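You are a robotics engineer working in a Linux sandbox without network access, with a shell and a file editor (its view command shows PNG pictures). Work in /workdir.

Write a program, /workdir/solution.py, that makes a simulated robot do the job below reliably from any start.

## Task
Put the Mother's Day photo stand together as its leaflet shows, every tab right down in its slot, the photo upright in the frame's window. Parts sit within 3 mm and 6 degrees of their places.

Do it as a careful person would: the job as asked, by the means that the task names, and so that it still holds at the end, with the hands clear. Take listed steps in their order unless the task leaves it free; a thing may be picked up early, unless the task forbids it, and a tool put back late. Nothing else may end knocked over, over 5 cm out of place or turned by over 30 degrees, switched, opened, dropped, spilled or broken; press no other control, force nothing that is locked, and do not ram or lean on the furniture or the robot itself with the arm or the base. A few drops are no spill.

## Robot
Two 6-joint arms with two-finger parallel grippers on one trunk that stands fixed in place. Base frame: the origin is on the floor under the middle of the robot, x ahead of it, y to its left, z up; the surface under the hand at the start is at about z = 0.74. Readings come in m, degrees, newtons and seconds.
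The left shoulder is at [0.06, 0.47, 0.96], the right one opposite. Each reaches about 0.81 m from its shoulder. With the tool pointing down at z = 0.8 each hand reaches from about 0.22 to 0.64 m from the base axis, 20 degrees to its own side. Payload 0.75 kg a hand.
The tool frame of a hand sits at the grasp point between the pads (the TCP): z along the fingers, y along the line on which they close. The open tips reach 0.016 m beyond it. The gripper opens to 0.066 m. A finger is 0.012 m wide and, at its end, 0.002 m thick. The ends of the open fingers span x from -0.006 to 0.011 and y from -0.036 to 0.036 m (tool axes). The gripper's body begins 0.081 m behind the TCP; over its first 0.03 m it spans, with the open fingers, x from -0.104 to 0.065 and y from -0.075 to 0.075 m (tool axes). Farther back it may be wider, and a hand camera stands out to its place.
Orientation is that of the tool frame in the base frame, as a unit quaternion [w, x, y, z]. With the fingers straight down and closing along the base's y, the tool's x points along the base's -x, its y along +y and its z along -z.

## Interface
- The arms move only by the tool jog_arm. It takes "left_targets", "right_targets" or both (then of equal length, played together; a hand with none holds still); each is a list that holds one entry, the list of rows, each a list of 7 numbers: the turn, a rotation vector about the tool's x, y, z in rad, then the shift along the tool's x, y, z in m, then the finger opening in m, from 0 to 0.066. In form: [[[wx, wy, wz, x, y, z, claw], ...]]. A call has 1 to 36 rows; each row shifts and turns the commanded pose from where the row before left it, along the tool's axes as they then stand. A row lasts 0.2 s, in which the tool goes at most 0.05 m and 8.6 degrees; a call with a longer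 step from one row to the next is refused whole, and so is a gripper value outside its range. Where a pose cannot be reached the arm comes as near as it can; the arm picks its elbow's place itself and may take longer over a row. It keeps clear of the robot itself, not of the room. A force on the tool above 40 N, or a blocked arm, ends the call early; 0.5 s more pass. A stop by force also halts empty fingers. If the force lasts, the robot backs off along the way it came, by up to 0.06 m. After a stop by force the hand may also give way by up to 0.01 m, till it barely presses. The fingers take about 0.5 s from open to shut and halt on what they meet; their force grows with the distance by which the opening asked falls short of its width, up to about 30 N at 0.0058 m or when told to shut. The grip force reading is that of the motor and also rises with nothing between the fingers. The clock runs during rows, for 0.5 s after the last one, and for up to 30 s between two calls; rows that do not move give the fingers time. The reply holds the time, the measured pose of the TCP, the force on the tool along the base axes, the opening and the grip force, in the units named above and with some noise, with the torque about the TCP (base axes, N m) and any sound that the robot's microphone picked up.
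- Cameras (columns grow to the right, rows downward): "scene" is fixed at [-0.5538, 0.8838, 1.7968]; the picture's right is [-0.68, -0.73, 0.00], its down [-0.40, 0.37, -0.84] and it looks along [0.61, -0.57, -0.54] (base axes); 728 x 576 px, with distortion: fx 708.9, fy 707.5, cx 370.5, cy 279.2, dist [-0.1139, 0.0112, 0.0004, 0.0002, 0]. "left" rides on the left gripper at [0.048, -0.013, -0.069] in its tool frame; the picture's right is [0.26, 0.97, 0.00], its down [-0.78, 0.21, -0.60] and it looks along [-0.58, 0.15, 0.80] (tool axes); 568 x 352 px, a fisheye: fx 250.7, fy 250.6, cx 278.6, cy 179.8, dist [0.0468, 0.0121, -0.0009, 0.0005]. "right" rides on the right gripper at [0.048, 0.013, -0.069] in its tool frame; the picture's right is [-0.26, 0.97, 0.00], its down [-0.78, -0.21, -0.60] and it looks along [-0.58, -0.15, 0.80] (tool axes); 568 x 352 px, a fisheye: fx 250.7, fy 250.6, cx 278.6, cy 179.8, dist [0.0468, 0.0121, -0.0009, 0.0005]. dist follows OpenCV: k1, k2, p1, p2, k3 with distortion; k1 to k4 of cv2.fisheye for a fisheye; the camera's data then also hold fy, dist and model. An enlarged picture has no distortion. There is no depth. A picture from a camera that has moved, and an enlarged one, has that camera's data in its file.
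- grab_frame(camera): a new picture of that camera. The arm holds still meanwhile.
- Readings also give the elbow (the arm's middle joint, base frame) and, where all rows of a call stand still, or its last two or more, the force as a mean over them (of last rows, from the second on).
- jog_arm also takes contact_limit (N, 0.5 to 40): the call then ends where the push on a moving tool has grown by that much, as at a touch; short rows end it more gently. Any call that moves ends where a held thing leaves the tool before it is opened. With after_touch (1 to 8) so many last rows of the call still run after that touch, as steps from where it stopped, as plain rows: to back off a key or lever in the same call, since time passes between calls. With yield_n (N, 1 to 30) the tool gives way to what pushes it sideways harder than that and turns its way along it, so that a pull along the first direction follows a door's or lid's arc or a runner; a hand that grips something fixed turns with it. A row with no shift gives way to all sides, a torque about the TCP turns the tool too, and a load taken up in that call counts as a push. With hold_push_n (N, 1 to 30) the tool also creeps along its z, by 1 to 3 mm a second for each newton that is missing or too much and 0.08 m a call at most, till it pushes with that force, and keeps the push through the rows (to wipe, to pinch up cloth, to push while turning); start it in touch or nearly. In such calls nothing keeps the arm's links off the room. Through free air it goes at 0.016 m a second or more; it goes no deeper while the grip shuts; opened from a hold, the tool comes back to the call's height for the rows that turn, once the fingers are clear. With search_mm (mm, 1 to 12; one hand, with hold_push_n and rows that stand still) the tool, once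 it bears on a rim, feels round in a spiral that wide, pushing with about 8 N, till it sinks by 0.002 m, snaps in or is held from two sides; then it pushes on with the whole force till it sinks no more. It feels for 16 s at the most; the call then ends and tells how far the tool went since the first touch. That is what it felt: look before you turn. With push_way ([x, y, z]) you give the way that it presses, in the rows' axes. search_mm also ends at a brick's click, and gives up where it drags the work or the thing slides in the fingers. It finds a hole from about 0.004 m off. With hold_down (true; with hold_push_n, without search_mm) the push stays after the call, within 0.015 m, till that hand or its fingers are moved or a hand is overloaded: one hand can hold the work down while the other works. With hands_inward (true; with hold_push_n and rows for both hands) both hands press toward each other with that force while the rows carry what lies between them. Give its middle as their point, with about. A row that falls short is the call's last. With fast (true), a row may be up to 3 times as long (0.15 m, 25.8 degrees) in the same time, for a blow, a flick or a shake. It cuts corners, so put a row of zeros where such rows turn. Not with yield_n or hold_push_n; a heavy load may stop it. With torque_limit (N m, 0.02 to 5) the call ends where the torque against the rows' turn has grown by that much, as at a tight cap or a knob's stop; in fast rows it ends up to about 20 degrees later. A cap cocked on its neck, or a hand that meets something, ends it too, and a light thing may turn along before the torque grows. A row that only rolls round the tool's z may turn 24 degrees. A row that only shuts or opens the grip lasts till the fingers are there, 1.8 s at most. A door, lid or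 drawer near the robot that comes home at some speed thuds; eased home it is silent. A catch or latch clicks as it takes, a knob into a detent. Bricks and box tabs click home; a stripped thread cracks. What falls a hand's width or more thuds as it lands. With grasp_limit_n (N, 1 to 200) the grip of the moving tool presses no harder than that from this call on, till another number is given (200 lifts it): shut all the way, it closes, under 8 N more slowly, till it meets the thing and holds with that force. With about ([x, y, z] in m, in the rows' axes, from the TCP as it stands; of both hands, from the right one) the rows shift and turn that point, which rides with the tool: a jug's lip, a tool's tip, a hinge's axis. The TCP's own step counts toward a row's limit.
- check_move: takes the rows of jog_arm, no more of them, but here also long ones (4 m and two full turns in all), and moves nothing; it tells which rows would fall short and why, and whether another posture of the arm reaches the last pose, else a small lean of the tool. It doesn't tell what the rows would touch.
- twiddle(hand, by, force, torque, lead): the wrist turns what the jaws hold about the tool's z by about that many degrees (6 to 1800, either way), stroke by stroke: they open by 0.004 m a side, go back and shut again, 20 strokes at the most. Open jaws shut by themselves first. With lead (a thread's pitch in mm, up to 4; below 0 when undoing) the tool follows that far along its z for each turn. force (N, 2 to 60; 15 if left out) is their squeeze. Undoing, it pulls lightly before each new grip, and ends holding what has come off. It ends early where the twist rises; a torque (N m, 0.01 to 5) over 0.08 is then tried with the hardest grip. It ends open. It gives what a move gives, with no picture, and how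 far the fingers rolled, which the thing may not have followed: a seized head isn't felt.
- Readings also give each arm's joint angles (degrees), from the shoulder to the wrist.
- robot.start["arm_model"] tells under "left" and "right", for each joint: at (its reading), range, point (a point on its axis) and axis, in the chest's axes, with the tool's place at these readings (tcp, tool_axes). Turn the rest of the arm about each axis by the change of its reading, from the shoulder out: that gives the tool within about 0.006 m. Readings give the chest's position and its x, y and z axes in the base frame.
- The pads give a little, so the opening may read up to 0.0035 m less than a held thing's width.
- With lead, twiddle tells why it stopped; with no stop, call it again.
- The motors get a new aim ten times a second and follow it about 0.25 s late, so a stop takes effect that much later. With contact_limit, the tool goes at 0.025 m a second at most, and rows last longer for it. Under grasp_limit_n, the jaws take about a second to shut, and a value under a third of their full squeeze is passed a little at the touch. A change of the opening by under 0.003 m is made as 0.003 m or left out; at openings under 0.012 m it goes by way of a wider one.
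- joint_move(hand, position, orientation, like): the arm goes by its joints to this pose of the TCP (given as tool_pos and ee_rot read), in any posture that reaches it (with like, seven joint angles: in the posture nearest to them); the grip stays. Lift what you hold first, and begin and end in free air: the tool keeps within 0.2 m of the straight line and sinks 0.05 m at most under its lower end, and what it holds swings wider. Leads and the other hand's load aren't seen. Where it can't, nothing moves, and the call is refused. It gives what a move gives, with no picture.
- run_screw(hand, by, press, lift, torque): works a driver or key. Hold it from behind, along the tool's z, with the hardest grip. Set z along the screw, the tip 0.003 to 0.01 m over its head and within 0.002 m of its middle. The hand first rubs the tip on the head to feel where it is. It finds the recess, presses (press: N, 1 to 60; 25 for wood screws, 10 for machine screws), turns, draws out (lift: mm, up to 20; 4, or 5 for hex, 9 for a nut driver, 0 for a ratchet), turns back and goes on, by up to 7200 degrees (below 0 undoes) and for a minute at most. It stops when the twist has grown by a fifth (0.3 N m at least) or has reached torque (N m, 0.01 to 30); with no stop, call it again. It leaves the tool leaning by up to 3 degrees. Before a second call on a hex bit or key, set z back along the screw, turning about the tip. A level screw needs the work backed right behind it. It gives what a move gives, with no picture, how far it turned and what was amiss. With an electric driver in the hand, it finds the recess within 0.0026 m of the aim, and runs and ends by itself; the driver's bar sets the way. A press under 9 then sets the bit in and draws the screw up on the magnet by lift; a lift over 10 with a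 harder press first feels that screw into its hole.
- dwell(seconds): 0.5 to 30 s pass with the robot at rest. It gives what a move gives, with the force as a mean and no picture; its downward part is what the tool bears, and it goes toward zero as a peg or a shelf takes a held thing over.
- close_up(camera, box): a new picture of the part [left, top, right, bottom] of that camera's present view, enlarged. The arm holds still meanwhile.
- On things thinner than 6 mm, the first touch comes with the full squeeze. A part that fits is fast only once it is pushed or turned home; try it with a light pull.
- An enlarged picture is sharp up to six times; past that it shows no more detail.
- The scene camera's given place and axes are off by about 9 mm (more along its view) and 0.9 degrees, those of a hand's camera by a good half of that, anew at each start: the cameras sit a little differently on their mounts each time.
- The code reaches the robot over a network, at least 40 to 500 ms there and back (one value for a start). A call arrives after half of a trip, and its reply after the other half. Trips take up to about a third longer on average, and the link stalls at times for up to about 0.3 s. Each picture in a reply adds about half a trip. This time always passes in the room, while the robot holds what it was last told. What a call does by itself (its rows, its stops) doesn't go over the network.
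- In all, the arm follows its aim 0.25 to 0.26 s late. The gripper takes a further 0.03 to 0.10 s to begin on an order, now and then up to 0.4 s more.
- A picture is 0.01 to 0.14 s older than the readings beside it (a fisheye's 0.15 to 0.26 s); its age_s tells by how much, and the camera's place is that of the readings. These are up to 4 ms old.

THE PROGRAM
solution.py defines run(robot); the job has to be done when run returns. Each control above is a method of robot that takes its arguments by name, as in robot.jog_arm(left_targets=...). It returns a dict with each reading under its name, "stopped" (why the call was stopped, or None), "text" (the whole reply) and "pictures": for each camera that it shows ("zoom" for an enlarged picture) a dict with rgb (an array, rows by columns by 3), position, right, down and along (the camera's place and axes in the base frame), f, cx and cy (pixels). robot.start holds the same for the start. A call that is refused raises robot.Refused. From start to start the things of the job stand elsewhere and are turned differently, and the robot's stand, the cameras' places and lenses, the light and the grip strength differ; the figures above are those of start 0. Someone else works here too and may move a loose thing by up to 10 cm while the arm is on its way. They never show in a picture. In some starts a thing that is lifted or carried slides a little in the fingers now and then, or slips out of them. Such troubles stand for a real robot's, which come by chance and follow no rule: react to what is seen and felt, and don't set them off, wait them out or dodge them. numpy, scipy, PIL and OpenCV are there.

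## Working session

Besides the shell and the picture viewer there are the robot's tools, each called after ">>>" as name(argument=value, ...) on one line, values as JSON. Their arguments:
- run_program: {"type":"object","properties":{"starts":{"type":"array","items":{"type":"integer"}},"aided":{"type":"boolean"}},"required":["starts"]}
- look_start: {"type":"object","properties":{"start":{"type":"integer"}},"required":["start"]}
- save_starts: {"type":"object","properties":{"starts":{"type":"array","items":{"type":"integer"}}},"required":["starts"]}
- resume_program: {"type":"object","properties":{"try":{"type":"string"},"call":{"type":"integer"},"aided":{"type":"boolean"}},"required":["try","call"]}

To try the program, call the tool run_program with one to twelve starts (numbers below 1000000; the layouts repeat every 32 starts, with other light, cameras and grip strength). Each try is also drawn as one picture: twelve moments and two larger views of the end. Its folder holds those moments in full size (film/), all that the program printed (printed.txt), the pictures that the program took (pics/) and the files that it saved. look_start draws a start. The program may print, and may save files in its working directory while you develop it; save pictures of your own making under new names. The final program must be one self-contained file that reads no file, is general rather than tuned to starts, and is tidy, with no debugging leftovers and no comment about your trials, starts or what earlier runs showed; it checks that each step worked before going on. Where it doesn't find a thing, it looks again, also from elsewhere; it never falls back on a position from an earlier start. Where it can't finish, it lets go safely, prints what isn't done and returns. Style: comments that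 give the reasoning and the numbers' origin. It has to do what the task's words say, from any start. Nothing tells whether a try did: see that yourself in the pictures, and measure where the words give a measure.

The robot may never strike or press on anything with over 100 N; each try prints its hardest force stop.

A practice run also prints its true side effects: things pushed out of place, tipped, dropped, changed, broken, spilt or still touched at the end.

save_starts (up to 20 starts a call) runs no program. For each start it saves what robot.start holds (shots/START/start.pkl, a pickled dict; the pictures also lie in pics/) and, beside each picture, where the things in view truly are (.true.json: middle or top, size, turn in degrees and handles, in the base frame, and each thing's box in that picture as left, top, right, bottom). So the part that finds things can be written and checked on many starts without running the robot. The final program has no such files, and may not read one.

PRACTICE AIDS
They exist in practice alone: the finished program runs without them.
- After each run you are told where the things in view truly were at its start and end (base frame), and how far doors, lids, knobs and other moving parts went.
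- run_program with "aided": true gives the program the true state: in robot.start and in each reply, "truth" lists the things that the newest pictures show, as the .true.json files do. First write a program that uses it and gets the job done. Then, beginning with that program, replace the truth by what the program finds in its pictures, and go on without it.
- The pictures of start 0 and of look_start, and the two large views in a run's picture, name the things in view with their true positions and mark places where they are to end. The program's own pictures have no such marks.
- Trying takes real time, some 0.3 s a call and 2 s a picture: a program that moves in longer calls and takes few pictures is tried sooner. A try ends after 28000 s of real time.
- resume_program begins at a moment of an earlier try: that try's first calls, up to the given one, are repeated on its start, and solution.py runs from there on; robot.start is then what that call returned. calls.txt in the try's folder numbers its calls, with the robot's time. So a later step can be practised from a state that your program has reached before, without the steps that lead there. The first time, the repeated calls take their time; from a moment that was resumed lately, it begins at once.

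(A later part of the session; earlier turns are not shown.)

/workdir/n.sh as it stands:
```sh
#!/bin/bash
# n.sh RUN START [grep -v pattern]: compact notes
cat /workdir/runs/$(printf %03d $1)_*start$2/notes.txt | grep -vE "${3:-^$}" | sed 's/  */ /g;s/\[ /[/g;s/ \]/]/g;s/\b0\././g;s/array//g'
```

```bash
cd /workdir && ls -la . src && wc -l src/*
```

```text
.:
total 1900
drwxr-xr-x  8 agent agent    4096 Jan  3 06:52 .
drwxr-xr-x 22 root  root     4096 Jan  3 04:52 ..
-rw-r--r--  1 agent agent     523 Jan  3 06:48 a.py
-rw-r--r--  1 agent agent    1616 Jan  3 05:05 b1.py
-rw-r--r--  1 agent agent    1041 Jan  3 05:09 b2.py
-rw-r--r--  1 agent agent    2263 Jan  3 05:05 boot.py
-rw-r--r--  1 agent agent     397 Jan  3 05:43 build.py
-rw-r--r--  1 agent agent    7074 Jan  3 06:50 dev.py
-rw-r--r--  1 agent agent     373 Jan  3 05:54 ed.py
-rw-r--r--  1 agent agent     668 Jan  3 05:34 fing.pkl
-rw-r--r--  1 agent agent    2345 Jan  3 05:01 k.py
-rw-r--r--  1 agent agent    2910 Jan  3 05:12 kitp.py
-rw-r--r--  1 agent agent     126 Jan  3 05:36 ld.py
-rw-r--r--  1 agent agent    3853 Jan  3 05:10 m1.py
-rw-r--r--  1 agent agent     838 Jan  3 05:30 m10.py
-rw-r--r--  1 agent agent     323 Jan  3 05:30 m11.py
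-rw-r--r--  1 agent agent    1721 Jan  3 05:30 m12.py
-rw-r--r--  1 agent agent     888 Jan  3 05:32 m13.py
-rw-r--r--  1 agent agent     987 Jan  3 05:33 m14.py
-rw-r--r--  1 agent agent    1005 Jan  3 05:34 m15.py
-rw-r--r--  1 agent agent     626 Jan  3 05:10 m2.py
-rw-r--r--  1 agent agent     513 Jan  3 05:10 m3.py
-rw-r--r--  1 agent agent     832 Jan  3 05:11 m4.py
-rw-r--r--  1 agent agent     946 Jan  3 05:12 m5.py
-rw-r--r--  1 agent agent     598 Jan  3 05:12 m6.py
-rw-r--r--  1 agent agent    1085 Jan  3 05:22 m7.py
-rw-r--r--  1 agent agent    1342 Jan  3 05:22 m8.py
-rw-r--r--  1 agent agent     764 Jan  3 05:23 m9.py
-rwxr-xr-x  1 agent agent     200 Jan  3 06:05 n.sh
-rw-r--r--  1 agent agent     828 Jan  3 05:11 p.pkl
drwxr-xr-x  2 agent agent    4096 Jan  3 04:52 pics
-rw-r--r--  1 agent agent     958 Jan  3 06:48 pk.py
-rw-r--r--  1 agent agent    3322 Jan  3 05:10 poses.pkl
-rw-r--r--  1 agent agent    3322 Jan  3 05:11 poses2.pkl
-rw-r--r--  1 agent agent    3322 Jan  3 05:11 poses3.pkl
-rw-r--r--  1 agent agent     528 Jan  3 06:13 q.py
-rw-r--r--  1 agent agent    1096 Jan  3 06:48 replay.py
drwxr-xr-x 37 agent agent    4096 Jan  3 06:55 runs
drwxr-xr-x 34 agent agent    4096 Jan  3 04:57 shots
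-rw-r--r--  1 agent agent   91210 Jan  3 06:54 solution.py
drwxr-xr-x  2 agent agent    4096 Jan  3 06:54 src
drwxr-xr-x  3 agent agent    4096 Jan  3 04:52 start0
-rw-r--r--  1 agent agent     700 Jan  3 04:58 stitch.py
-rw-r--r--  1 agent agent 1626867 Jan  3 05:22 sysid.pkl
-rw-r--r--  1 agent agent     587 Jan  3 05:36 t1.py
-rw-r--r--  1 agent agent    1253 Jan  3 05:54 t2.py
-rw-r--r--  1 agent agent    1209 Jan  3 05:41 t3.py
-rw-r--r--  1 agent agent    1793 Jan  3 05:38 t4.py
-rw-r--r--  1 agent agent     889 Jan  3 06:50 t5.py
-rw-r--r--  1 agent agent     791 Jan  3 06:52 t6.py
-rw-r--r--  1 agent agent     738 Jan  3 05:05 tools.py
-rw-r--r--  1 agent agent     294 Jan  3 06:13 v.py
drwxr-xr-x  2 agent agent    4096 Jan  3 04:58 view

src:
total 152
drwxr-xr-x 2 agent agent  4096 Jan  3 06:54 .
drwxr-xr-x 8 agent agent  4096 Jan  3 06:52 ..
-rw-r--r-- 1 agent agent   853 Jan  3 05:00 e1.py
-rw-r--r-- 1 agent agent  1302 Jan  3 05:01 e2.py
-rw-r--r-- 1 agent agent   921 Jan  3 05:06 e3.py
-rw-r--r-- 1 agent agent  1644 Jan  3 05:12 e4.py
-rw-r--r-- 1 agent agent  1054 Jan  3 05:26 e5.py
-rw-r--r-- 1 agent agent  4079 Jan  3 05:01 exp2.py
-rw-r--r-- 1 agent agent   907 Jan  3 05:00 exp_lib.py
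-rw-r--r-- 1 agent agent  1438 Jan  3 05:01 kin0.py
-rw-r--r-- 1 agent agent  2017 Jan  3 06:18 p0_head.py
-rw-r--r-- 1 agent agent  8538 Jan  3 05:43 p1_shapes.py
-rw-r--r-- 1 agent agent 10748 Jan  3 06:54 p2_kit.py
-rw-r--r-- 1 agent agent 23373 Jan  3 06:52 p3_vision.py
-rw-r--r-- 1 agent agent 15913 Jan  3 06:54 p4_arm.py
-rw-r--r-- 1 agent agent  8137 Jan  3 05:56 p5_plan.py
-rw-r--r-- 1 agent agent  9156 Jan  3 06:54 p6_bench.py
-rw-r--r-- 1 agent agent  8036 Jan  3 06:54 p7_job.py
-rw-r--r-- 1 agent agent  1369 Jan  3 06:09 x1.py
-rw-r--r-- 1 agent agent  1184 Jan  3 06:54 x2.py
-rw-r--r-- 1 agent agent  4108 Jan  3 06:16 z_dev.py
    18 src/e1.py
    24 src/e2.py
    18 src/e3.py
    32 src/e4.py
    22 src/e5.py
    65 src/exp2.py
    20 src/exp_lib.py
    24 src/kin0.py
    85 src/p0_head.py
   171 src/p1_shapes.py
   198 src/p2_kit.py
   430 src/p3_vision.py
   315 src/p4_arm.py
   135 src/p5_plan.py
   176 src/p6_bench.py
   163 src/p7_job.py
    23 src/x1.py
    21 src/x2.py
    68 src/z_dev.py
  2008 total
```

```bash
cd /workdir && cat src/x2.py && for s in 3 9 17 23 26 27; do echo "== $s"; ./n.sh 19 $s 'fit|sighting' | grep -E 'CRUSH|MISSING|TROUBLE|PLAN' | cut -c1-260; done
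```

```text
def _run(robot):
    job = Job(robot); job.find_room(); loose = [p for p in job.parts if not p.known]
    job.find(loose, job.survey()); checkpoint(job)
    for part in loose[::-1]:
        if not part.known: note('MISSING', part.name); continue
        grips = part.kind.grips
        if 'rose' in part.name: part.kind.grips = [g for g in grips if (g.width < .01) == ('right' in part.name)]
        legs = job.plan(part).legs; part.kind.grips = grips
        if not legs: continue
        c = Carry(job, part, legs[0]); d = c.arm.drive
        try:
            c.approach(); out = []
            for f in ((3, 200) if 'right' in part.name else (2, 3, 4, 5, 6, 7, 8, 10, 12) if 'rose' in part.name else (7, 14, 18, 22, 26, 200)):
                d.set_fingers(0, grasp_limit_n=f)
                if not out: d.set_fingers(0, grasp_limit_n=f)
                out.append(f"{f}:{d.width*1000:.1f}/{d.reply[d.side+'_grip_force']}")
                if d.width < legs[0].grip.width - .007: break
            note('CRUSH', part.name, *out)
            d.set_fingers(legs[0].start.opening); c.arm.glide(shift(legs[0].start.away) @ c.arm.tool)
        except Trouble as t: note('TROUBLE', t)
== 3
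[53] PLAN tall rose 1.82 [('right', .02, ([-.97, . , -.26]))]
[67] CRUSH tall rose 2:14.6/3.5 3:14.6/3.3 4:14.6/3.7 5:14.6/3.5 6:14.6/3.3 7:13.5/4.8 8:12.7/5.1
[69] PLAN right short rose 3.03 [('right', .004, ([.97, . , -.26]))]
[79] CRUSH right short rose 3:1.9/4.4 200:1.1/33.3
[81] PLAN left short rose .95 [('right', .02, ([-.97, . , -.26]))]
[94] CRUSH left short rose 2:13.1/2.9 3:13.1/3.6 4:13.1/3.4 5:13.1/3.2 6:13.1/3.4 7:12.5/4.5
[96] PLAN planter .85 [('right', .054, ([.79, . , -.61]))]
[110] CRUSH planter 7:53.8/6.8 14:53.6/12.5 18:53.6/16.2 22:53.6/19.8 26:53.6/19.3 200:53.4/32.1
[112] PLAN hat 1.69 [('right', .021, ([.71, . , -.71]))]
[126] CRUSH hat 7:19.9/5.8 14:19.0/12.2 18:18.4/16.1 22:18.2/19.1 26:17.3/23.0 200:17.3/22.9
== 9
[54] PLAN tall rose 1.64 [('right', .02, ([1., ., -.]))]
[68] CRUSH tall rose 2:16.0/2.0 3:16.0/1.7 4:13.2/3.5 5:13.2/3.9 6:13.2/3.4 7:12.6/4.8
[70] PLAN right short rose inf []
[70] PLAN left short rose .67 [('right', .02, ([-.71, . , -.71]))]
[78] CRUSH left short rose 2:7.0/11.8
[80] PLAN planter .34 [('right', .024, ([. , .38, -.92]))]
[93] CRUSH planter 7:23.5/8.3 14:23.2/13.1 18:23.0/16.2 22:23.0/19.2 26:23.0/19.4 200:22.7/33.0
[95] PLAN hat .41 [('right', .021, ([.61, . , -.79]))]
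[108] CRUSH hat 7:19.3/5.5 14:18.5/12.5 18:18.2/16.0 22:17.9/19.0 26:17.4/25.0 200:17.4/24.8
== 17
[53] PLAN tall rose inf []
[53] PLAN right short rose 4.80 [('right', .004, ([.97, . , -.26]))]
[62] CRUSH right short rose 3:2.2/4.6 200:1.3/33.2
[64] PLAN left short rose 2.64 [('right', .02, ([.99, . , -.13]))]
[73] CRUSH left short rose 2:17.9/1.5 3:12.8/2.0
[75] PLAN planter .24 [('right', .024, ([. , -.38, -.92]))]
[88] CRUSH planter 7:23.4/8.4 14:23.4/12.3 18:23.0/15.9 22:23.0/19.3 26:23.0/19.2 200:23.0/31.9
[90] PLAN hat .33 [('right', .021, ([.5 , . , -.87]))]
[103] CRUSH hat 7:20.2/4.5 14:18.9/12.5 18:18.6/15.9 22:18.2/18.7 26:17.9/24.9 200:17.9/24.9
== 23
[49] PLAN tall rose 3.67 [('right', .02, ([-.99, . , .13])), ('right', .02, ([-.61, . , -.79]))]
[64] CRUSH tall rose 2:14.9/2.9 3:14.9/3.1 4:14.9/3.1 5:14.9/3.0 6:14.3/3.7 7:13.2/5.0 8:11.7/6.4
[66] PLAN right short rose inf []
[66] PLAN left short rose inf []
[66] PLAN planter .18 [('right', .024, ([. , .26, -.97]))]
[79] CRUSH planter 7:23.6/6.2 14:23.2/12.7 18:23.2/15.8 22:23.1/21.2 26:22.9/26.4 200:22.9/26.7
[81] PLAN hat .36 [('right', .021, ([.38, . , -.92]))]
[94] CRUSH hat 7:19.8/5.9 14:18.7/12.6 18:17.8/16.2 22:17.8/21.8 26:17.8/21.3 200:17.8/22.1
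== 26
[51] PLAN tall rose 1.36 [('right', .02, ([.97, . , -.26]))]
[65] CRUSH tall rose 2:16.1/2.8 3:16.1/2.3 4:14.7/3.6 5:14.7/3.2 6:13.9/4.9 7:13.3/4.9 8:12.6/6.4
[67] PLAN right short rose inf []
[67] PLAN left short rose 1.30 [('right', .02, ([.92, . , -.38]))]
[81] CRUSH left short rose 2:16.3/2.0 3:16.3/2.9 4:13.9/3.9 5:13.9/3.5 6:13.9/3.7 7:13.3/5.0 8:13.0/5.6
[83] PLAN planter 3.36 [('left', .024, ([. , -.79, -.61])), ('right', .024, ([. , .13, -.99]))]
[98] CRUSH planter 7:23.6/7.5 14:23.2/12.6 18:23.2/16.0 22:23.1/19.9 26:23.1/18.9 200:22.8/32.2
[100] PLAN hat .28 [('right', .021, ([-.26, . , -.97]))]
[111] CRUSH hat 7:.0/18.4
== 27
[49] PLAN tall rose inf []
[49] MISSING right short rose
[49] PLAN left short rose inf []
[49] PLAN planter 3.79 [('left', .054, ([-.99, . , .13])), ('right', .054, ([-.71, . , -.71]))]
[64] CRUSH planter 7:54.0/5.8 14:53.6/12.4 18:53.6/16.8 22:53.6/21.0 26:53.6/20.8 200:53.6/21.1
[66] PLAN hat .29 [('right', .021, ([.38, . , -.92]))]
[81] CRUSH hat 7:19.4/5.6 14:18.4/11.0 18:18.0/16.2 22:18.0/15.7 26:18.0/15.5 200:18.0/16.1
```

```bash
cd /workdir && cat src/p0_head.py src/p1_shapes.py src/p2_kit.py
```

```text
"""Puts the Mother's Day photo stand together."""
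import functools
import itertools

import cv2
import numpy as np
from scipy.optimize import least_squares
from scipy.spatial import ConvexHull
from scipy.spatial.transform import Rotation

MM = 1e-3
DEG = np.pi / 180
X, Y, Z = np.eye(3)


class Trouble(Exception):
    """A step did not go as it should."""


# ---------------------------------------------------------------- poses

def pose(turn=None, at=(0, 0, 0)):
    """A 4x4 pose from a rotation matrix and a position."""
    out = np.eye(4)
    if turn is not None:
        out[:3, :3] = turn
    out[:3, 3] = at
    return out


def shift(by):
    return pose(None, by)


def rot(vector):
    """The rotation matrix of a rotation vector."""
    return cv2.Rodrigues(np.asarray(vector, float))[0]


def rotvec(turn):
    return Rotation.from_matrix(turn[:3, :3]).as_rotvec()


def motion(step):
    """The pose of a step: a rotation vector, then a shift."""
    return pose(rot(step[:3]), step[3:])


def motions(steps):
    """The same for many steps."""
    out = np.tile(np.eye(4), (len(steps), 1, 1))
    out[:, :3, :3], out[:, :3, 3] = Rotation.from_rotvec(steps[:, :3]).as_matrix(), steps[:, 3:]
    return out


def step_of(frame):
    return np.r_[rotvec(frame), frame[:3, 3]]


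def inv(frame):
    return pose(frame[:3, :3].T, -frame[:3, :3].T @ frame[:3, 3])


def apply(frame, points):
    return np.asarray(points) @ frame[:3, :3].T + frame[:3, 3]


def norm(vectors):
    return np.linalg.norm(vectors, axis=-1)


def unit(vectors):
    return vectors / (norm(vectors)[..., None] + 1e-12)


def spread(degrees, mm):
    """The covariance of a step with these standard deviations."""
    return np.diag(np.r_[np.ones(3) * degrees * DEG, np.ones(3) * mm * MM] ** 2)


def adjoint(frame):
    """Takes a small step given in the frame's axes to the axes that the frame is given in."""
    turn = frame[:3, :3]
    return np.block([[turn, np.zeros((3, 3))], [np.cross(frame[:3, 3], turn.T).T, turn]])


# ---------------------------------------------------------------- shapes

# What the surfaces look like under white light (red, green, blue), read off close-ups.
COLOURS = {
    'unknown': (128, 128, 128), 'mat': (153, 165, 169), 'table': (200, 164, 111), 'wood': (159, 131, 91),
    'mint': (190, 220, 194), 'flutes': (66, 57, 40), 'card': (98, 77, 51), 'teal': (23, 43, 45),
    'red': (135, 52, 50), 'pink': (149, 89, 103), 'navy': (34, 31, 40), 'gold': (116, 87, 34),
    'straw': (169, 149, 105), 'soil': (91, 73, 60), 'box': (116, 113, 106), 'paper': (200, 195, 181),
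    'green': (52, 78, 42)}
PAINT = {name: index for index, name in enumerate(COLOURS)}


class Solid:
    """The convex hull of some points, given in mm. Without a colour it is a hole."""

    def __init__(self, points, colour=None):
        self.points = np.asarray(points, float) * MM
        self.paint = PAINT[colour] if colour else -1
        hull = ConvexHull(self.points)
        self.triangles, self.normals = self.points[hull.simplices], hull.equations[:, :3]
        self.planes = hull.equations[np.unique(hull.equations.round(5), axis=0, return_index=True)[1]]
        self.edges = []
        for face, neighbours in enumerate(hull.neighbors):
            for corner, other in enumerate(neighbours):
                normals = hull.equations[[face, other], :3]
                if other > face and normals[0] @ normals[1] < 0.9999:
                    self.edges.append(np.r_[self.points[np.delete(hull.simplices[face], corner)], normals])


def block(xs, ys, zs, colour=None):
    return Solid(list(itertools.product(xs, ys, zs)), colour)


def span(middle, size):
    return middle - size / 2, middle + size / 2


def plate(thickness, outline, colour=None):
    """A convex outline of (y, z) points, drawn out along x."""
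    return Solid([(x, y, z) for x in span(0, thickness) for y, z in outline], colour)


def mirrored(half):
    return [(side * y, z) for y, z in half for side in (1, -1)]


def circle(radius, sides):
    """A polygon that runs as far outside the circle as inside it."""
    angles = (np.arange(sides) + 0.5) * 2 * np.pi / sides
    return np.c_[np.cos(angles), np.sin(angles)] * radius * 3 / (1 + 2 * np.cos(np.pi / sides))


def lathe(profile, colour=None, sides=16, x=0, y=0):
    """A convex profile of (radius, z) points, turned about z."""
    return Solid([(x + u, y + v, z) for radius, z in profile for u, v in circle(radius, sides)], colour)


class Shape:
    """A union of solids less some holes. `marks` are points along all edges, `pitch` mm apart, and `margin`
    is how many mm other things should keep off the shape."""

    def __init__(self, *parts, pitch=1.5, margin=0):
        self.pitch, self.margin = pitch * MM, margin * MM
        self.solids = [part for part in parts if part.paint >= 0]
        parts = self.solids + [part for part in parts if part.paint < 0]
        self.planes = np.vstack([part.planes for part in parts])
        self.first = np.cumsum([0] + [len(part.planes) for part in parts])
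        self.paints = np.array([solid.paint for solid in self.solids])
        self.corners = np.vstack([solid.points for solid in self.solids])
        self.low, self.high = self.corners.min(0), self.corners.max(0)
        marks = []
        for start, end, *normals in (edge for part in parts for edge in part.edges):
            count = int(np.ceil(norm(end - start) / self.pitch))
            marks += [(start + (end - start) * (i + 0.5) / count, unit(end - start), *normals)
                      for i in range(count)]
        self.marks = np.array(marks)

    def cast(self, origin, rays):
        """Distance, paint and surface normal where each ray first meets the shape."""
        slope = rays @ self.planes[:, :3].T + 1e-12
        meet = -(self.planes[:, :3] @ origin + self.planes[:, 3]) / slope
        enter = np.maximum.reduceat(np.where(slope < 0, meet, -9), self.first[:-1], axis=1)
        leave = np.minimum.reduceat(np.where(slope > 0, meet, 9), self.first[:-1], axis=1)
        count = len(self.solids)
        depth = enter[:, :count]
        for hole in range(count, enter.shape[1]):
            inside = (enter[:, [hole]] - 1e-6 < depth) & (depth < leave[:, [hole]])
            depth = np.where(inside, leave[:, [hole]], depth)
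        depth = np.where((depth > 0) & (depth < leave[:, :count] - 1e-6), depth, 9)
        nearest = depth.min(1)
        face = np.abs(meet - nearest[:, None]).argmin(1)
        facing = -np.sign(slope[np.arange(len(rays)), face])
        return nearest, self.paints[depth.argmin(1)], self.planes[face, :3] * facing[:, None]

    def distance(self, points):
        """A lower bound of each point's distance from the solids."""
        count = len(self.solids)
        planes = self.planes[:self.first[count]]
        return np.maximum.reduceat(points @ planes[:, :3].T + planes[:, 3], self.first[:count], axis=1).min(1)

    def skin(self):
        """Points spread evenly over the surface, two pitches apart, with their normals and paints."""
        points, normals, paints = [], [], []
        for solid in self.solids:
            first, sides = solid.triangles[:, 0], solid.triangles[:, 1:] - solid.triangles[:, :1]
            area = np.cumsum(norm(np.cross(sides[:, 0], sides[:, 1]))) / 2 / (2 * self.pitch) ** 2
            face = np.searchsorted(area, np.arange(0.5, area[-1]))
            share = np.outer(np.arange(len(face)) + 0.5, (0.7549, 0.5698)) % 1  # fills a square evenly
            share = np.where(share.sum(1, keepdims=True) > 1, 1 - share, share)
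            points.append(first[face] + (share[..., None] * sides[face]).sum(1))
            normals.append(solid.normals[face])
            paints += [solid.paint] * len(face)
        points, normals = np.vstack(points), np.vstack(normals)
        outer = self.distance(points + normals * 1e-5) > 0
        return points[outer], normals[outer], np.array(paints)[outer]

    def dots(self):
        """The points by which the shape's distance from others is judged."""
        points = np.r_[self.corners, self.marks[:, 0], self.skin[0]]
        return points[np.unique(points // (2 * self.pitch), axis=0, return_index=True)[1]]


class Body:
    """A shape at a pose in the board's frame."""

    def __init__(self, name, shape, at):
        self.name, self.shape = name, shape
        self.put(at)

    def put(self, at):
        self.pose, corners = at, apply(at, self.shape.corners)
        self.low, self.high = corners.min(0) - self.shape.margin, corners.max(0) + self.shape.margin


def clearance(movers, obstacles, most=0.015):
    """The least gap between two sets of bodies beyond their margins, or `most` if it is wider than that."""
    lows, highs = (np.array([getattr(body, end) for body in obstacles]) for end in ('low', 'high'))
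    for mover in movers:
        for index in np.flatnonzero(np.maximum(lows - mover.high, mover.low - highs).max(1) < most):
            shape = obstacles[index].shape
            margin = mover.shape.margin + shape.margin
            dots = apply(inv(obstacles[index].pose) @ mover.pose, mover.shape.dots)
            outside = np.maximum(shape.low - dots, dots - shape.high).clip(0)
            outside = np.sqrt(outside ** 2 @ np.ones(3))
            near = outside <= max(most + margin, 0)
            if near.any():
                gaps = np.maximum(shape.distance(dots[near]), np.where(outside > 0, outside, -9)[near])
                most = min(most, gaps.min() - margin)
    return most


def cast(bodies, origin, rays):
    """Distance (9 for none), paint, normal and body index of what each ray meets."""
    depth, paint = np.full(len(rays), 9.0), np.zeros(len(rays), int)
    normal, owner = np.zeros((len(rays), 3)), np.full(len(rays), -1)
    for index, body in enumerate(bodies):
        start, local = apply(inv(body.pose), origin), rays @ body.pose[:3, :3] + 1e-12
        low, high = (body.shape.low - start) / local, (body.shape.high - start) / local
        enter = np.maximum(np.minimum(low, high).max(1), 0)
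        near = np.flatnonzero((enter < np.maximum(low, high).min(1)) & (enter < depth))
        if len(near):
            far, paints, normals = body.shape.cast(start, local[near])
            front = far < depth[near]
            hit = near[front]
            depth[hit], paint[hit], owner[hit] = far[front], paints[front], index
            normal[hit] = normals[front] @ body.pose[:3, :3].T
    return depth, paint, normal, owner



# ---------------------------------------------------------------- the kit
# All sizes are the kit's own, in mm, measured in close-ups. The board's frame has its origin on the floor
# under the middle of the slotted base, x toward the leaflet and z up.

TABLE_TOP, MAT_TOP, RACK_TOP = 740, 749, 763
TAB = 13

# Middle and size, along x and y.
SLOTS = {
    'strut': (34, 55, 22.45, 7.2), 'frame': (8, 55, 10.95, 60.45), 'dress': (22, -60, 7.15, 26.45),
    'left': (-35, 93, 6.45, 16.45), 'middle': (-35, 56, 6.45, 16.45), 'right': (-35, 19, 6.45, 16.45),
    'planter': (-31, -87, 24.45, 54.45)}
RACKS = [(-5, -265, 30, 200), (70, -335, 60, 34), (85, -235, 34, 80), (85, 265, 34, 150), (0, 265, 30, 110),
         (-85, 265, 30, 120)]


def slab(x, y, depth, width, zs, colour=None):
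    return block(span(x, depth), span(y, width), zs, colour)


def spot(x, y, z):
    return shift(np.array([x, y, z]) * MM)


BOARD = [Body(name, shape, np.eye(4)) for name, shape in [
    ('mat', Shape(slab(-40, 0, 340, 760, (MAT_TOP - 0.02, MAT_TOP), 'mat'),
                  slab(-40, 0, 340, 760, (TABLE_TOP, MAT_TOP - 0.02), 'card'), pitch=5)),
    ('rack', Shape(slab(-90, -265, 26, 160, (MAT_TOP, 767), 'wood'), pitch=2.5)),
    *[('rack', Shape(slab(*rack, (MAT_TOP, RACK_TOP), 'wood'), pitch=2.5)) for rack in RACKS]]]
ROOM = [Body('table', Shape(block((-250, 590), (-640, 610), (710, TABLE_TOP), 'table'), pitch=500), np.eye(4)),
        Body('wall', Shape(block((-900, 590), (-740, -640), (0, 2000), 'unknown'), pitch=500, margin=10),
             np.eye(4))]

# An A3 sheet that leans on its stand; the origin is the middle of its lower edge.
LEAFLET = Shape(Solid([(x, y, z) for y in (-210, 210) for x, z in ((0, 0), (135, 265), (137, 265), (2, 0))], 'paper'),
                Solid([(x, y, z) for y in (-205, 205) for x, z in ((3, 0), (137, 260), (193, 0))], 'unknown'),
                pitch=8, margin=6)


def tab(thickness, width, height, colour):
    """A tab with its end at z = 0. Its corners are cut off by 1.5 mm, but nothing leads it in across its thickness."""
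    return plate(thickness, mirrored([(width / 2 - 1.5, 0), (width / 2, 1.5), (width / 2, height)]), colour)


def cutout(thickness, colour, *outlines, shoulder=TAB):
    """Flat convex pieces, with z counted from the shoulder above the tab."""
    return [plate(thickness, [(y, z + shoulder) for y, z in outline], colour) for outline in outlines]


def both_sides(outline):
    return [[(side * y, z) for y, z in outline] for side in (1, -1)]


class Grip:
    """The tool's pose in a part's frame, the part's width there, and how much worse than the best grip it is."""

    def __init__(self, tool, width, cost):
        self.tool, self.width, self.cost = tool, width, cost


class Kind:
    """A kind of part. Its frame has z up, as it stands at last, and the origin at the end that goes in first.

    depth: how far it goes in; carry: how far of that the hand has to lead it; play: how far off along x and y it
    still goes in; turns: how many turns about z leave it the same; squeeze: the grip's force in N;
    aside: how far before its place it is brought down;
    rests: how it lies on a table, as a tilt about y in degrees and the origin's height;
    holds: where to grip it, as a point, the line on which the fingers close, the width there, how far the tips
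    reach past the point, and a cost. The fingers may come from any side round that line."""

    def __init__(self, solids, depth, holds, carry=None, play=(0.25, 1.7), turns=1, squeeze=200, aside=0, rests=()):
        self.shape, self.squeeze, self.play = Shape(*solids), squeeze, np.array(play) * MM
        self.depth, self.carry, self.aside = depth * MM, (carry or depth) * MM, aside * MM
        self.rise = self.carry + 0.025  # how far it goes straight up or down at its places
        self.turns = np.array([pose(rot(Z * 2 * np.pi * i / turns)) for i in range(turns)])
        self.rests = [pose(rot(Y * tilt * DEG), Z * height * MM) for tilt, height in rests]
        self.middle = (self.shape.low + self.shape.high) / 2
        self.grips = []
        for (point, line, width, past, cost), angle in itertools.product(holds, np.arange(-180, 180, 7.5)):
            along = rot(line * angle * DEG) @ -Z
            for side in (1, -1) if turns == 1 else (1,):
                turn = np.c_[np.cross(side * line, along), side * line, along]
                tool = pose(turn, (np.array(point) + along * past) * MM) @ shift(-FINGERTIP)
                self.grips.append(Grip(tool, width * MM, cost + (angle / 100) ** 2))


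def rose(stem, colour, rest):
    return Kind([lathe([(1.1, 0), (2, 2), (2, stem)], 'green', 10), lathe([(2, stem), (9.5, stem + 4.5)], 'green'),
                 lathe([(8.7, stem + 4.5), (10, stem + 18)], colour)], 22,
                [((0, 0, stem + 11), Y, 20, 4, 0), ((0, 0, stem - 9), Y, 4, 3, 2)],
                carry=14, play=(1, 1), turns=24, squeeze=14, rests=[rest])


FINGERTIP = np.array([2.5, 0, 16]) * MM  # the middle of the fingers' ends, in the tool's frame

BASE = Kind(
    [slab(0, 0, 110, 250, (19.98, 20), 'mint'), slab(0, 0, 110, 250, (0, 19.98), 'flutes'),
     *[slab(*slot, (13.5 if name == 'planter' else 20 - TAB, 20)) for name, slot in SLOTS.items()]], 0, [])
STRUT = Kind(
    [Solid([(x, y, z) for y in span(0, 6.7) for x, z in outline], 'card') for outline in (
        mirrored([(9.5, 0), (11, 1.5), (11, TAB)]), [(-20, TAB), (18, TAB), (18, 19), (-12, 98), (-20, 98)])],
    TAB, [((-5, 0, 48), Y, 6.7, 5, 0), ((-12, 0, 75), Y, 6.7, 5, 0.4), ((-15, 0, 89), Y, 6.7, 4, 0.7)],
    play=(1.7, 0.25))
FRAME = Kind(
    [tab(10.5, 60, TAB, 'teal'), slab(0, 0, 10.5, 113, (TAB, TAB + 150), 'teal'),
     slab(-2.75, 0, 9, 68.5, (TAB + 23, TAB + 127)), slab(0, 0, 3.5, 80.7, (TAB + 14, TAB + 150))],
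    TAB, [((0, y, TAB + 138), X, 10.5, 6, abs(y) / 30) for y in (0, -25, 25)], aside=10)
PHOTO = Kind(
    [tab(2.4, 80, 122, 'paper'), slab(-1.2, 0, 0.04, 73.2, (5, 117), 'unknown')],
    136, [((0, y, 108), X, 2.4, 6, abs(y) / 30) for y in (0, -25, 25)], carry=92, play=(0.55, 1.8))
CREST = Kind(
    [tab(3.05, 80, 11, 'card'), slab(0, 0, 10.5, 90, (11, 18), 'teal'),
     *cutout(6, 'red', *both_sides([(0, 7), (4.5, 7), *(circle(12, 24) + (11, 30))]), shoulder=11)],
    11, [((0, 0, 35), X, 6, 6, 0), ((0, 15, 42), X, 6, 5, 0.6), ((0, -15, 42), X, 6, 5, 0.6)])
DRESS = Kind(
    [tab(6.7, 26, TAB, 'navy'), lathe([(3, TAB + 158), (3, TAB + 166), (1.8, TAB + 168)], 'wood', 12),
     *cutout(6.7, 'navy', *map(mirrored, (
         [(23, 0), (23, 5), (6.5, 12)], [(6.5, 12), (6.5, 44)],
         [(33.4, 44), (33.3, 57), (31.3, 72), (27, 85), (20.5, 97.5), (12.7, 109)],
         [(12.7, 109), (13.2, 116)], [(13.2, 116), (16.7, 129), (17.7, 136)],
         [(17.7, 136), (22.2, 143), (15, 147.5), (7.3, 150)], [(7.3, 150), (7.3, 158)]))),
     *[slab(-4.8, 0, 3, width, span(TAB + z, 3.6), 'unknown') for width, z in ((60, 49), (24, 109))]],  # pearls
    TAB, [((0, 0, TAB + 75), X, 6.7, 6, 0), ((0, 0, TAB + 130), X, 6.7, 6, 0.6)])
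HAT = Kind(
    [lathe([(21.5, 0), (21.5, 1.1), (11, 2.2)], 'straw', 32), lathe([(11, 2.2), (11, 6.2)], 'pink'),
     lathe([(10.6, 6.2), (10.2, 13), (7.8, 15.8)], 'straw')],
    10, [((0, 0, 11), Y, 21, 3.5, 0)], play=(1, 1), turns=24, squeeze=14, rests=[(0, 0)])
LETTER_M = Kind(
    [tab(6, 16, TAB, 'gold'),
     *cutout(6, 'gold', mirrored([(16, 0), (16, 4)]), *both_sides([(9, 4), (16, 4), (16, 32), (9, 32)]),
             *both_sides([(0, 8.5), (9, 21), (9, 32), (8, 32), (0, 19.5)]))],
    TAB, [((0, 0, TAB + 20), Y, 32, 5, 0), ((0, 0, TAB + 27), Y, 32, 4, 0.3), ((0, 0, TAB + 16), X, 6, 4, 0.2)])
LETTER_O = Kind(
    [tab(6, 16, TAB, 'gold'), *cutout(6, 'gold', mirrored([(16, 0), (16, 4)]), circle(15.25, 32) + (0, 17)),
     *cutout(7, None, circle(1, 24) * (7.5, 8.5) + (0, 17))],
    TAB, [((0, 0, TAB + 17), Y, 30.5, 5, 0), ((0, 0, TAB + 29), X, 6, 5, 0.2)])
PLANTER = Kind(
    [slab(0, 0, 22.9, 52.9, (0, 1.5), 'box'), slab(0, 0, 24, 54, (1.5, 18), 'box'), slab(0, 0, 24, 54, (18, 23), 'pink'),
     slab(0, 0, 24, 54, (23, 27.98), 'box'), slab(0, 0, 24, 54, (27.98, 28), 'soil'),
     *[lathe([(2.3, 6), (2.3, 28)], None, 12, 0, y) for y in (-17, 0, 17)]],
    6.5, [((0, 0, 21), X, 24, 5, 0), ((0, 0, 20), Y, 54, 5, 0.3)], turns=2, squeeze=14, rests=[(0, 0), (90, 12)])
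SHORT_ROSE = rose(34, 'pink', (90, 9))
TALL_ROSE = rose(56, 'red', (83, 1.5))


class Part(Body):
    """A part of the kit, with the socket that it belongs in and the one that it is in."""

    def __init__(self, name, kind, home, rack=None):
        super().__init__(name, kind.shape, np.eye(4) if rack is None else spot(*rack))
        self.kind, self.home, self.socket = kind, home, None
        self.racked = self.known = rack is not None

    @property
    def middle(self):
        return apply(self.pose, self.kind.middle)


class Socket:
    """A place for a part: its pose in the host's frame when it is about to go in. Without a host it is a place
    on the mat."""

    def __init__(self, host, at):
        self.host, self.at = host, at

    def pose(self, sunk=0.0):
        return self.host.pose @ self.at @ shift(-Z * sunk) if self.host else shift(-Z * min(sunk, 0)) @ self.at


def slot(base, name, yaw=0):
    return Socket(base, spot(*SLOTS[name][:2], 20) @ pose(rot(Z * yaw * DEG)))


def kit():
    """The parts in the leaflet's order. Those that come in a rack stand there as they will in the stand."""
    racked = RACK_TOP - TAB
    base = Part('base', BASE, None, (0, 0, MAT_TOP))
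    frame = Part('frame', FRAME, slot(base, 'frame'), (85, 265, racked))
    dress = Part('dress form', DRESS, slot(base, 'dress'), (85, -235, racked))
    planter = Part('planter', PLANTER, slot(base, 'planter'))
    pocket = Socket(frame, spot(0, 0, TAB + 150))
    return [base,
            Part('strut', STRUT, slot(base, 'strut'), (70, -335, racked)),
            frame,
            Part('photo', PHOTO, pocket, (0, 265, MAT_TOP)),
            Part('heart crest', CREST, pocket, (-85, 265, RACK_TOP - 11)),
            dress,
            Part('hat', HAT, Socket(dress, spot(0, 0, TAB + 168))),
            # The O goes first: there is no room for fingers round it between the two Ms.
            Part('letter O', LETTER_O, slot(base, 'middle'), (-5, -330, racked)),
            Part('left letter M', LETTER_M, slot(base, 'left'), (-5, -265, racked)),
            Part('right letter M', LETTER_M, slot(base, 'right'), (-5, -200, racked)),
            planter,
            Part('left short rose', SHORT_ROSE, Socket(planter, spot(0, 17, 28))),
            Part('right short rose', SHORT_ROSE, Socket(planter, spot(0, -17, 28))),
            Part('tall rose', TALL_ROSE, Socket(planter, spot(0, 0, 28)))]
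```

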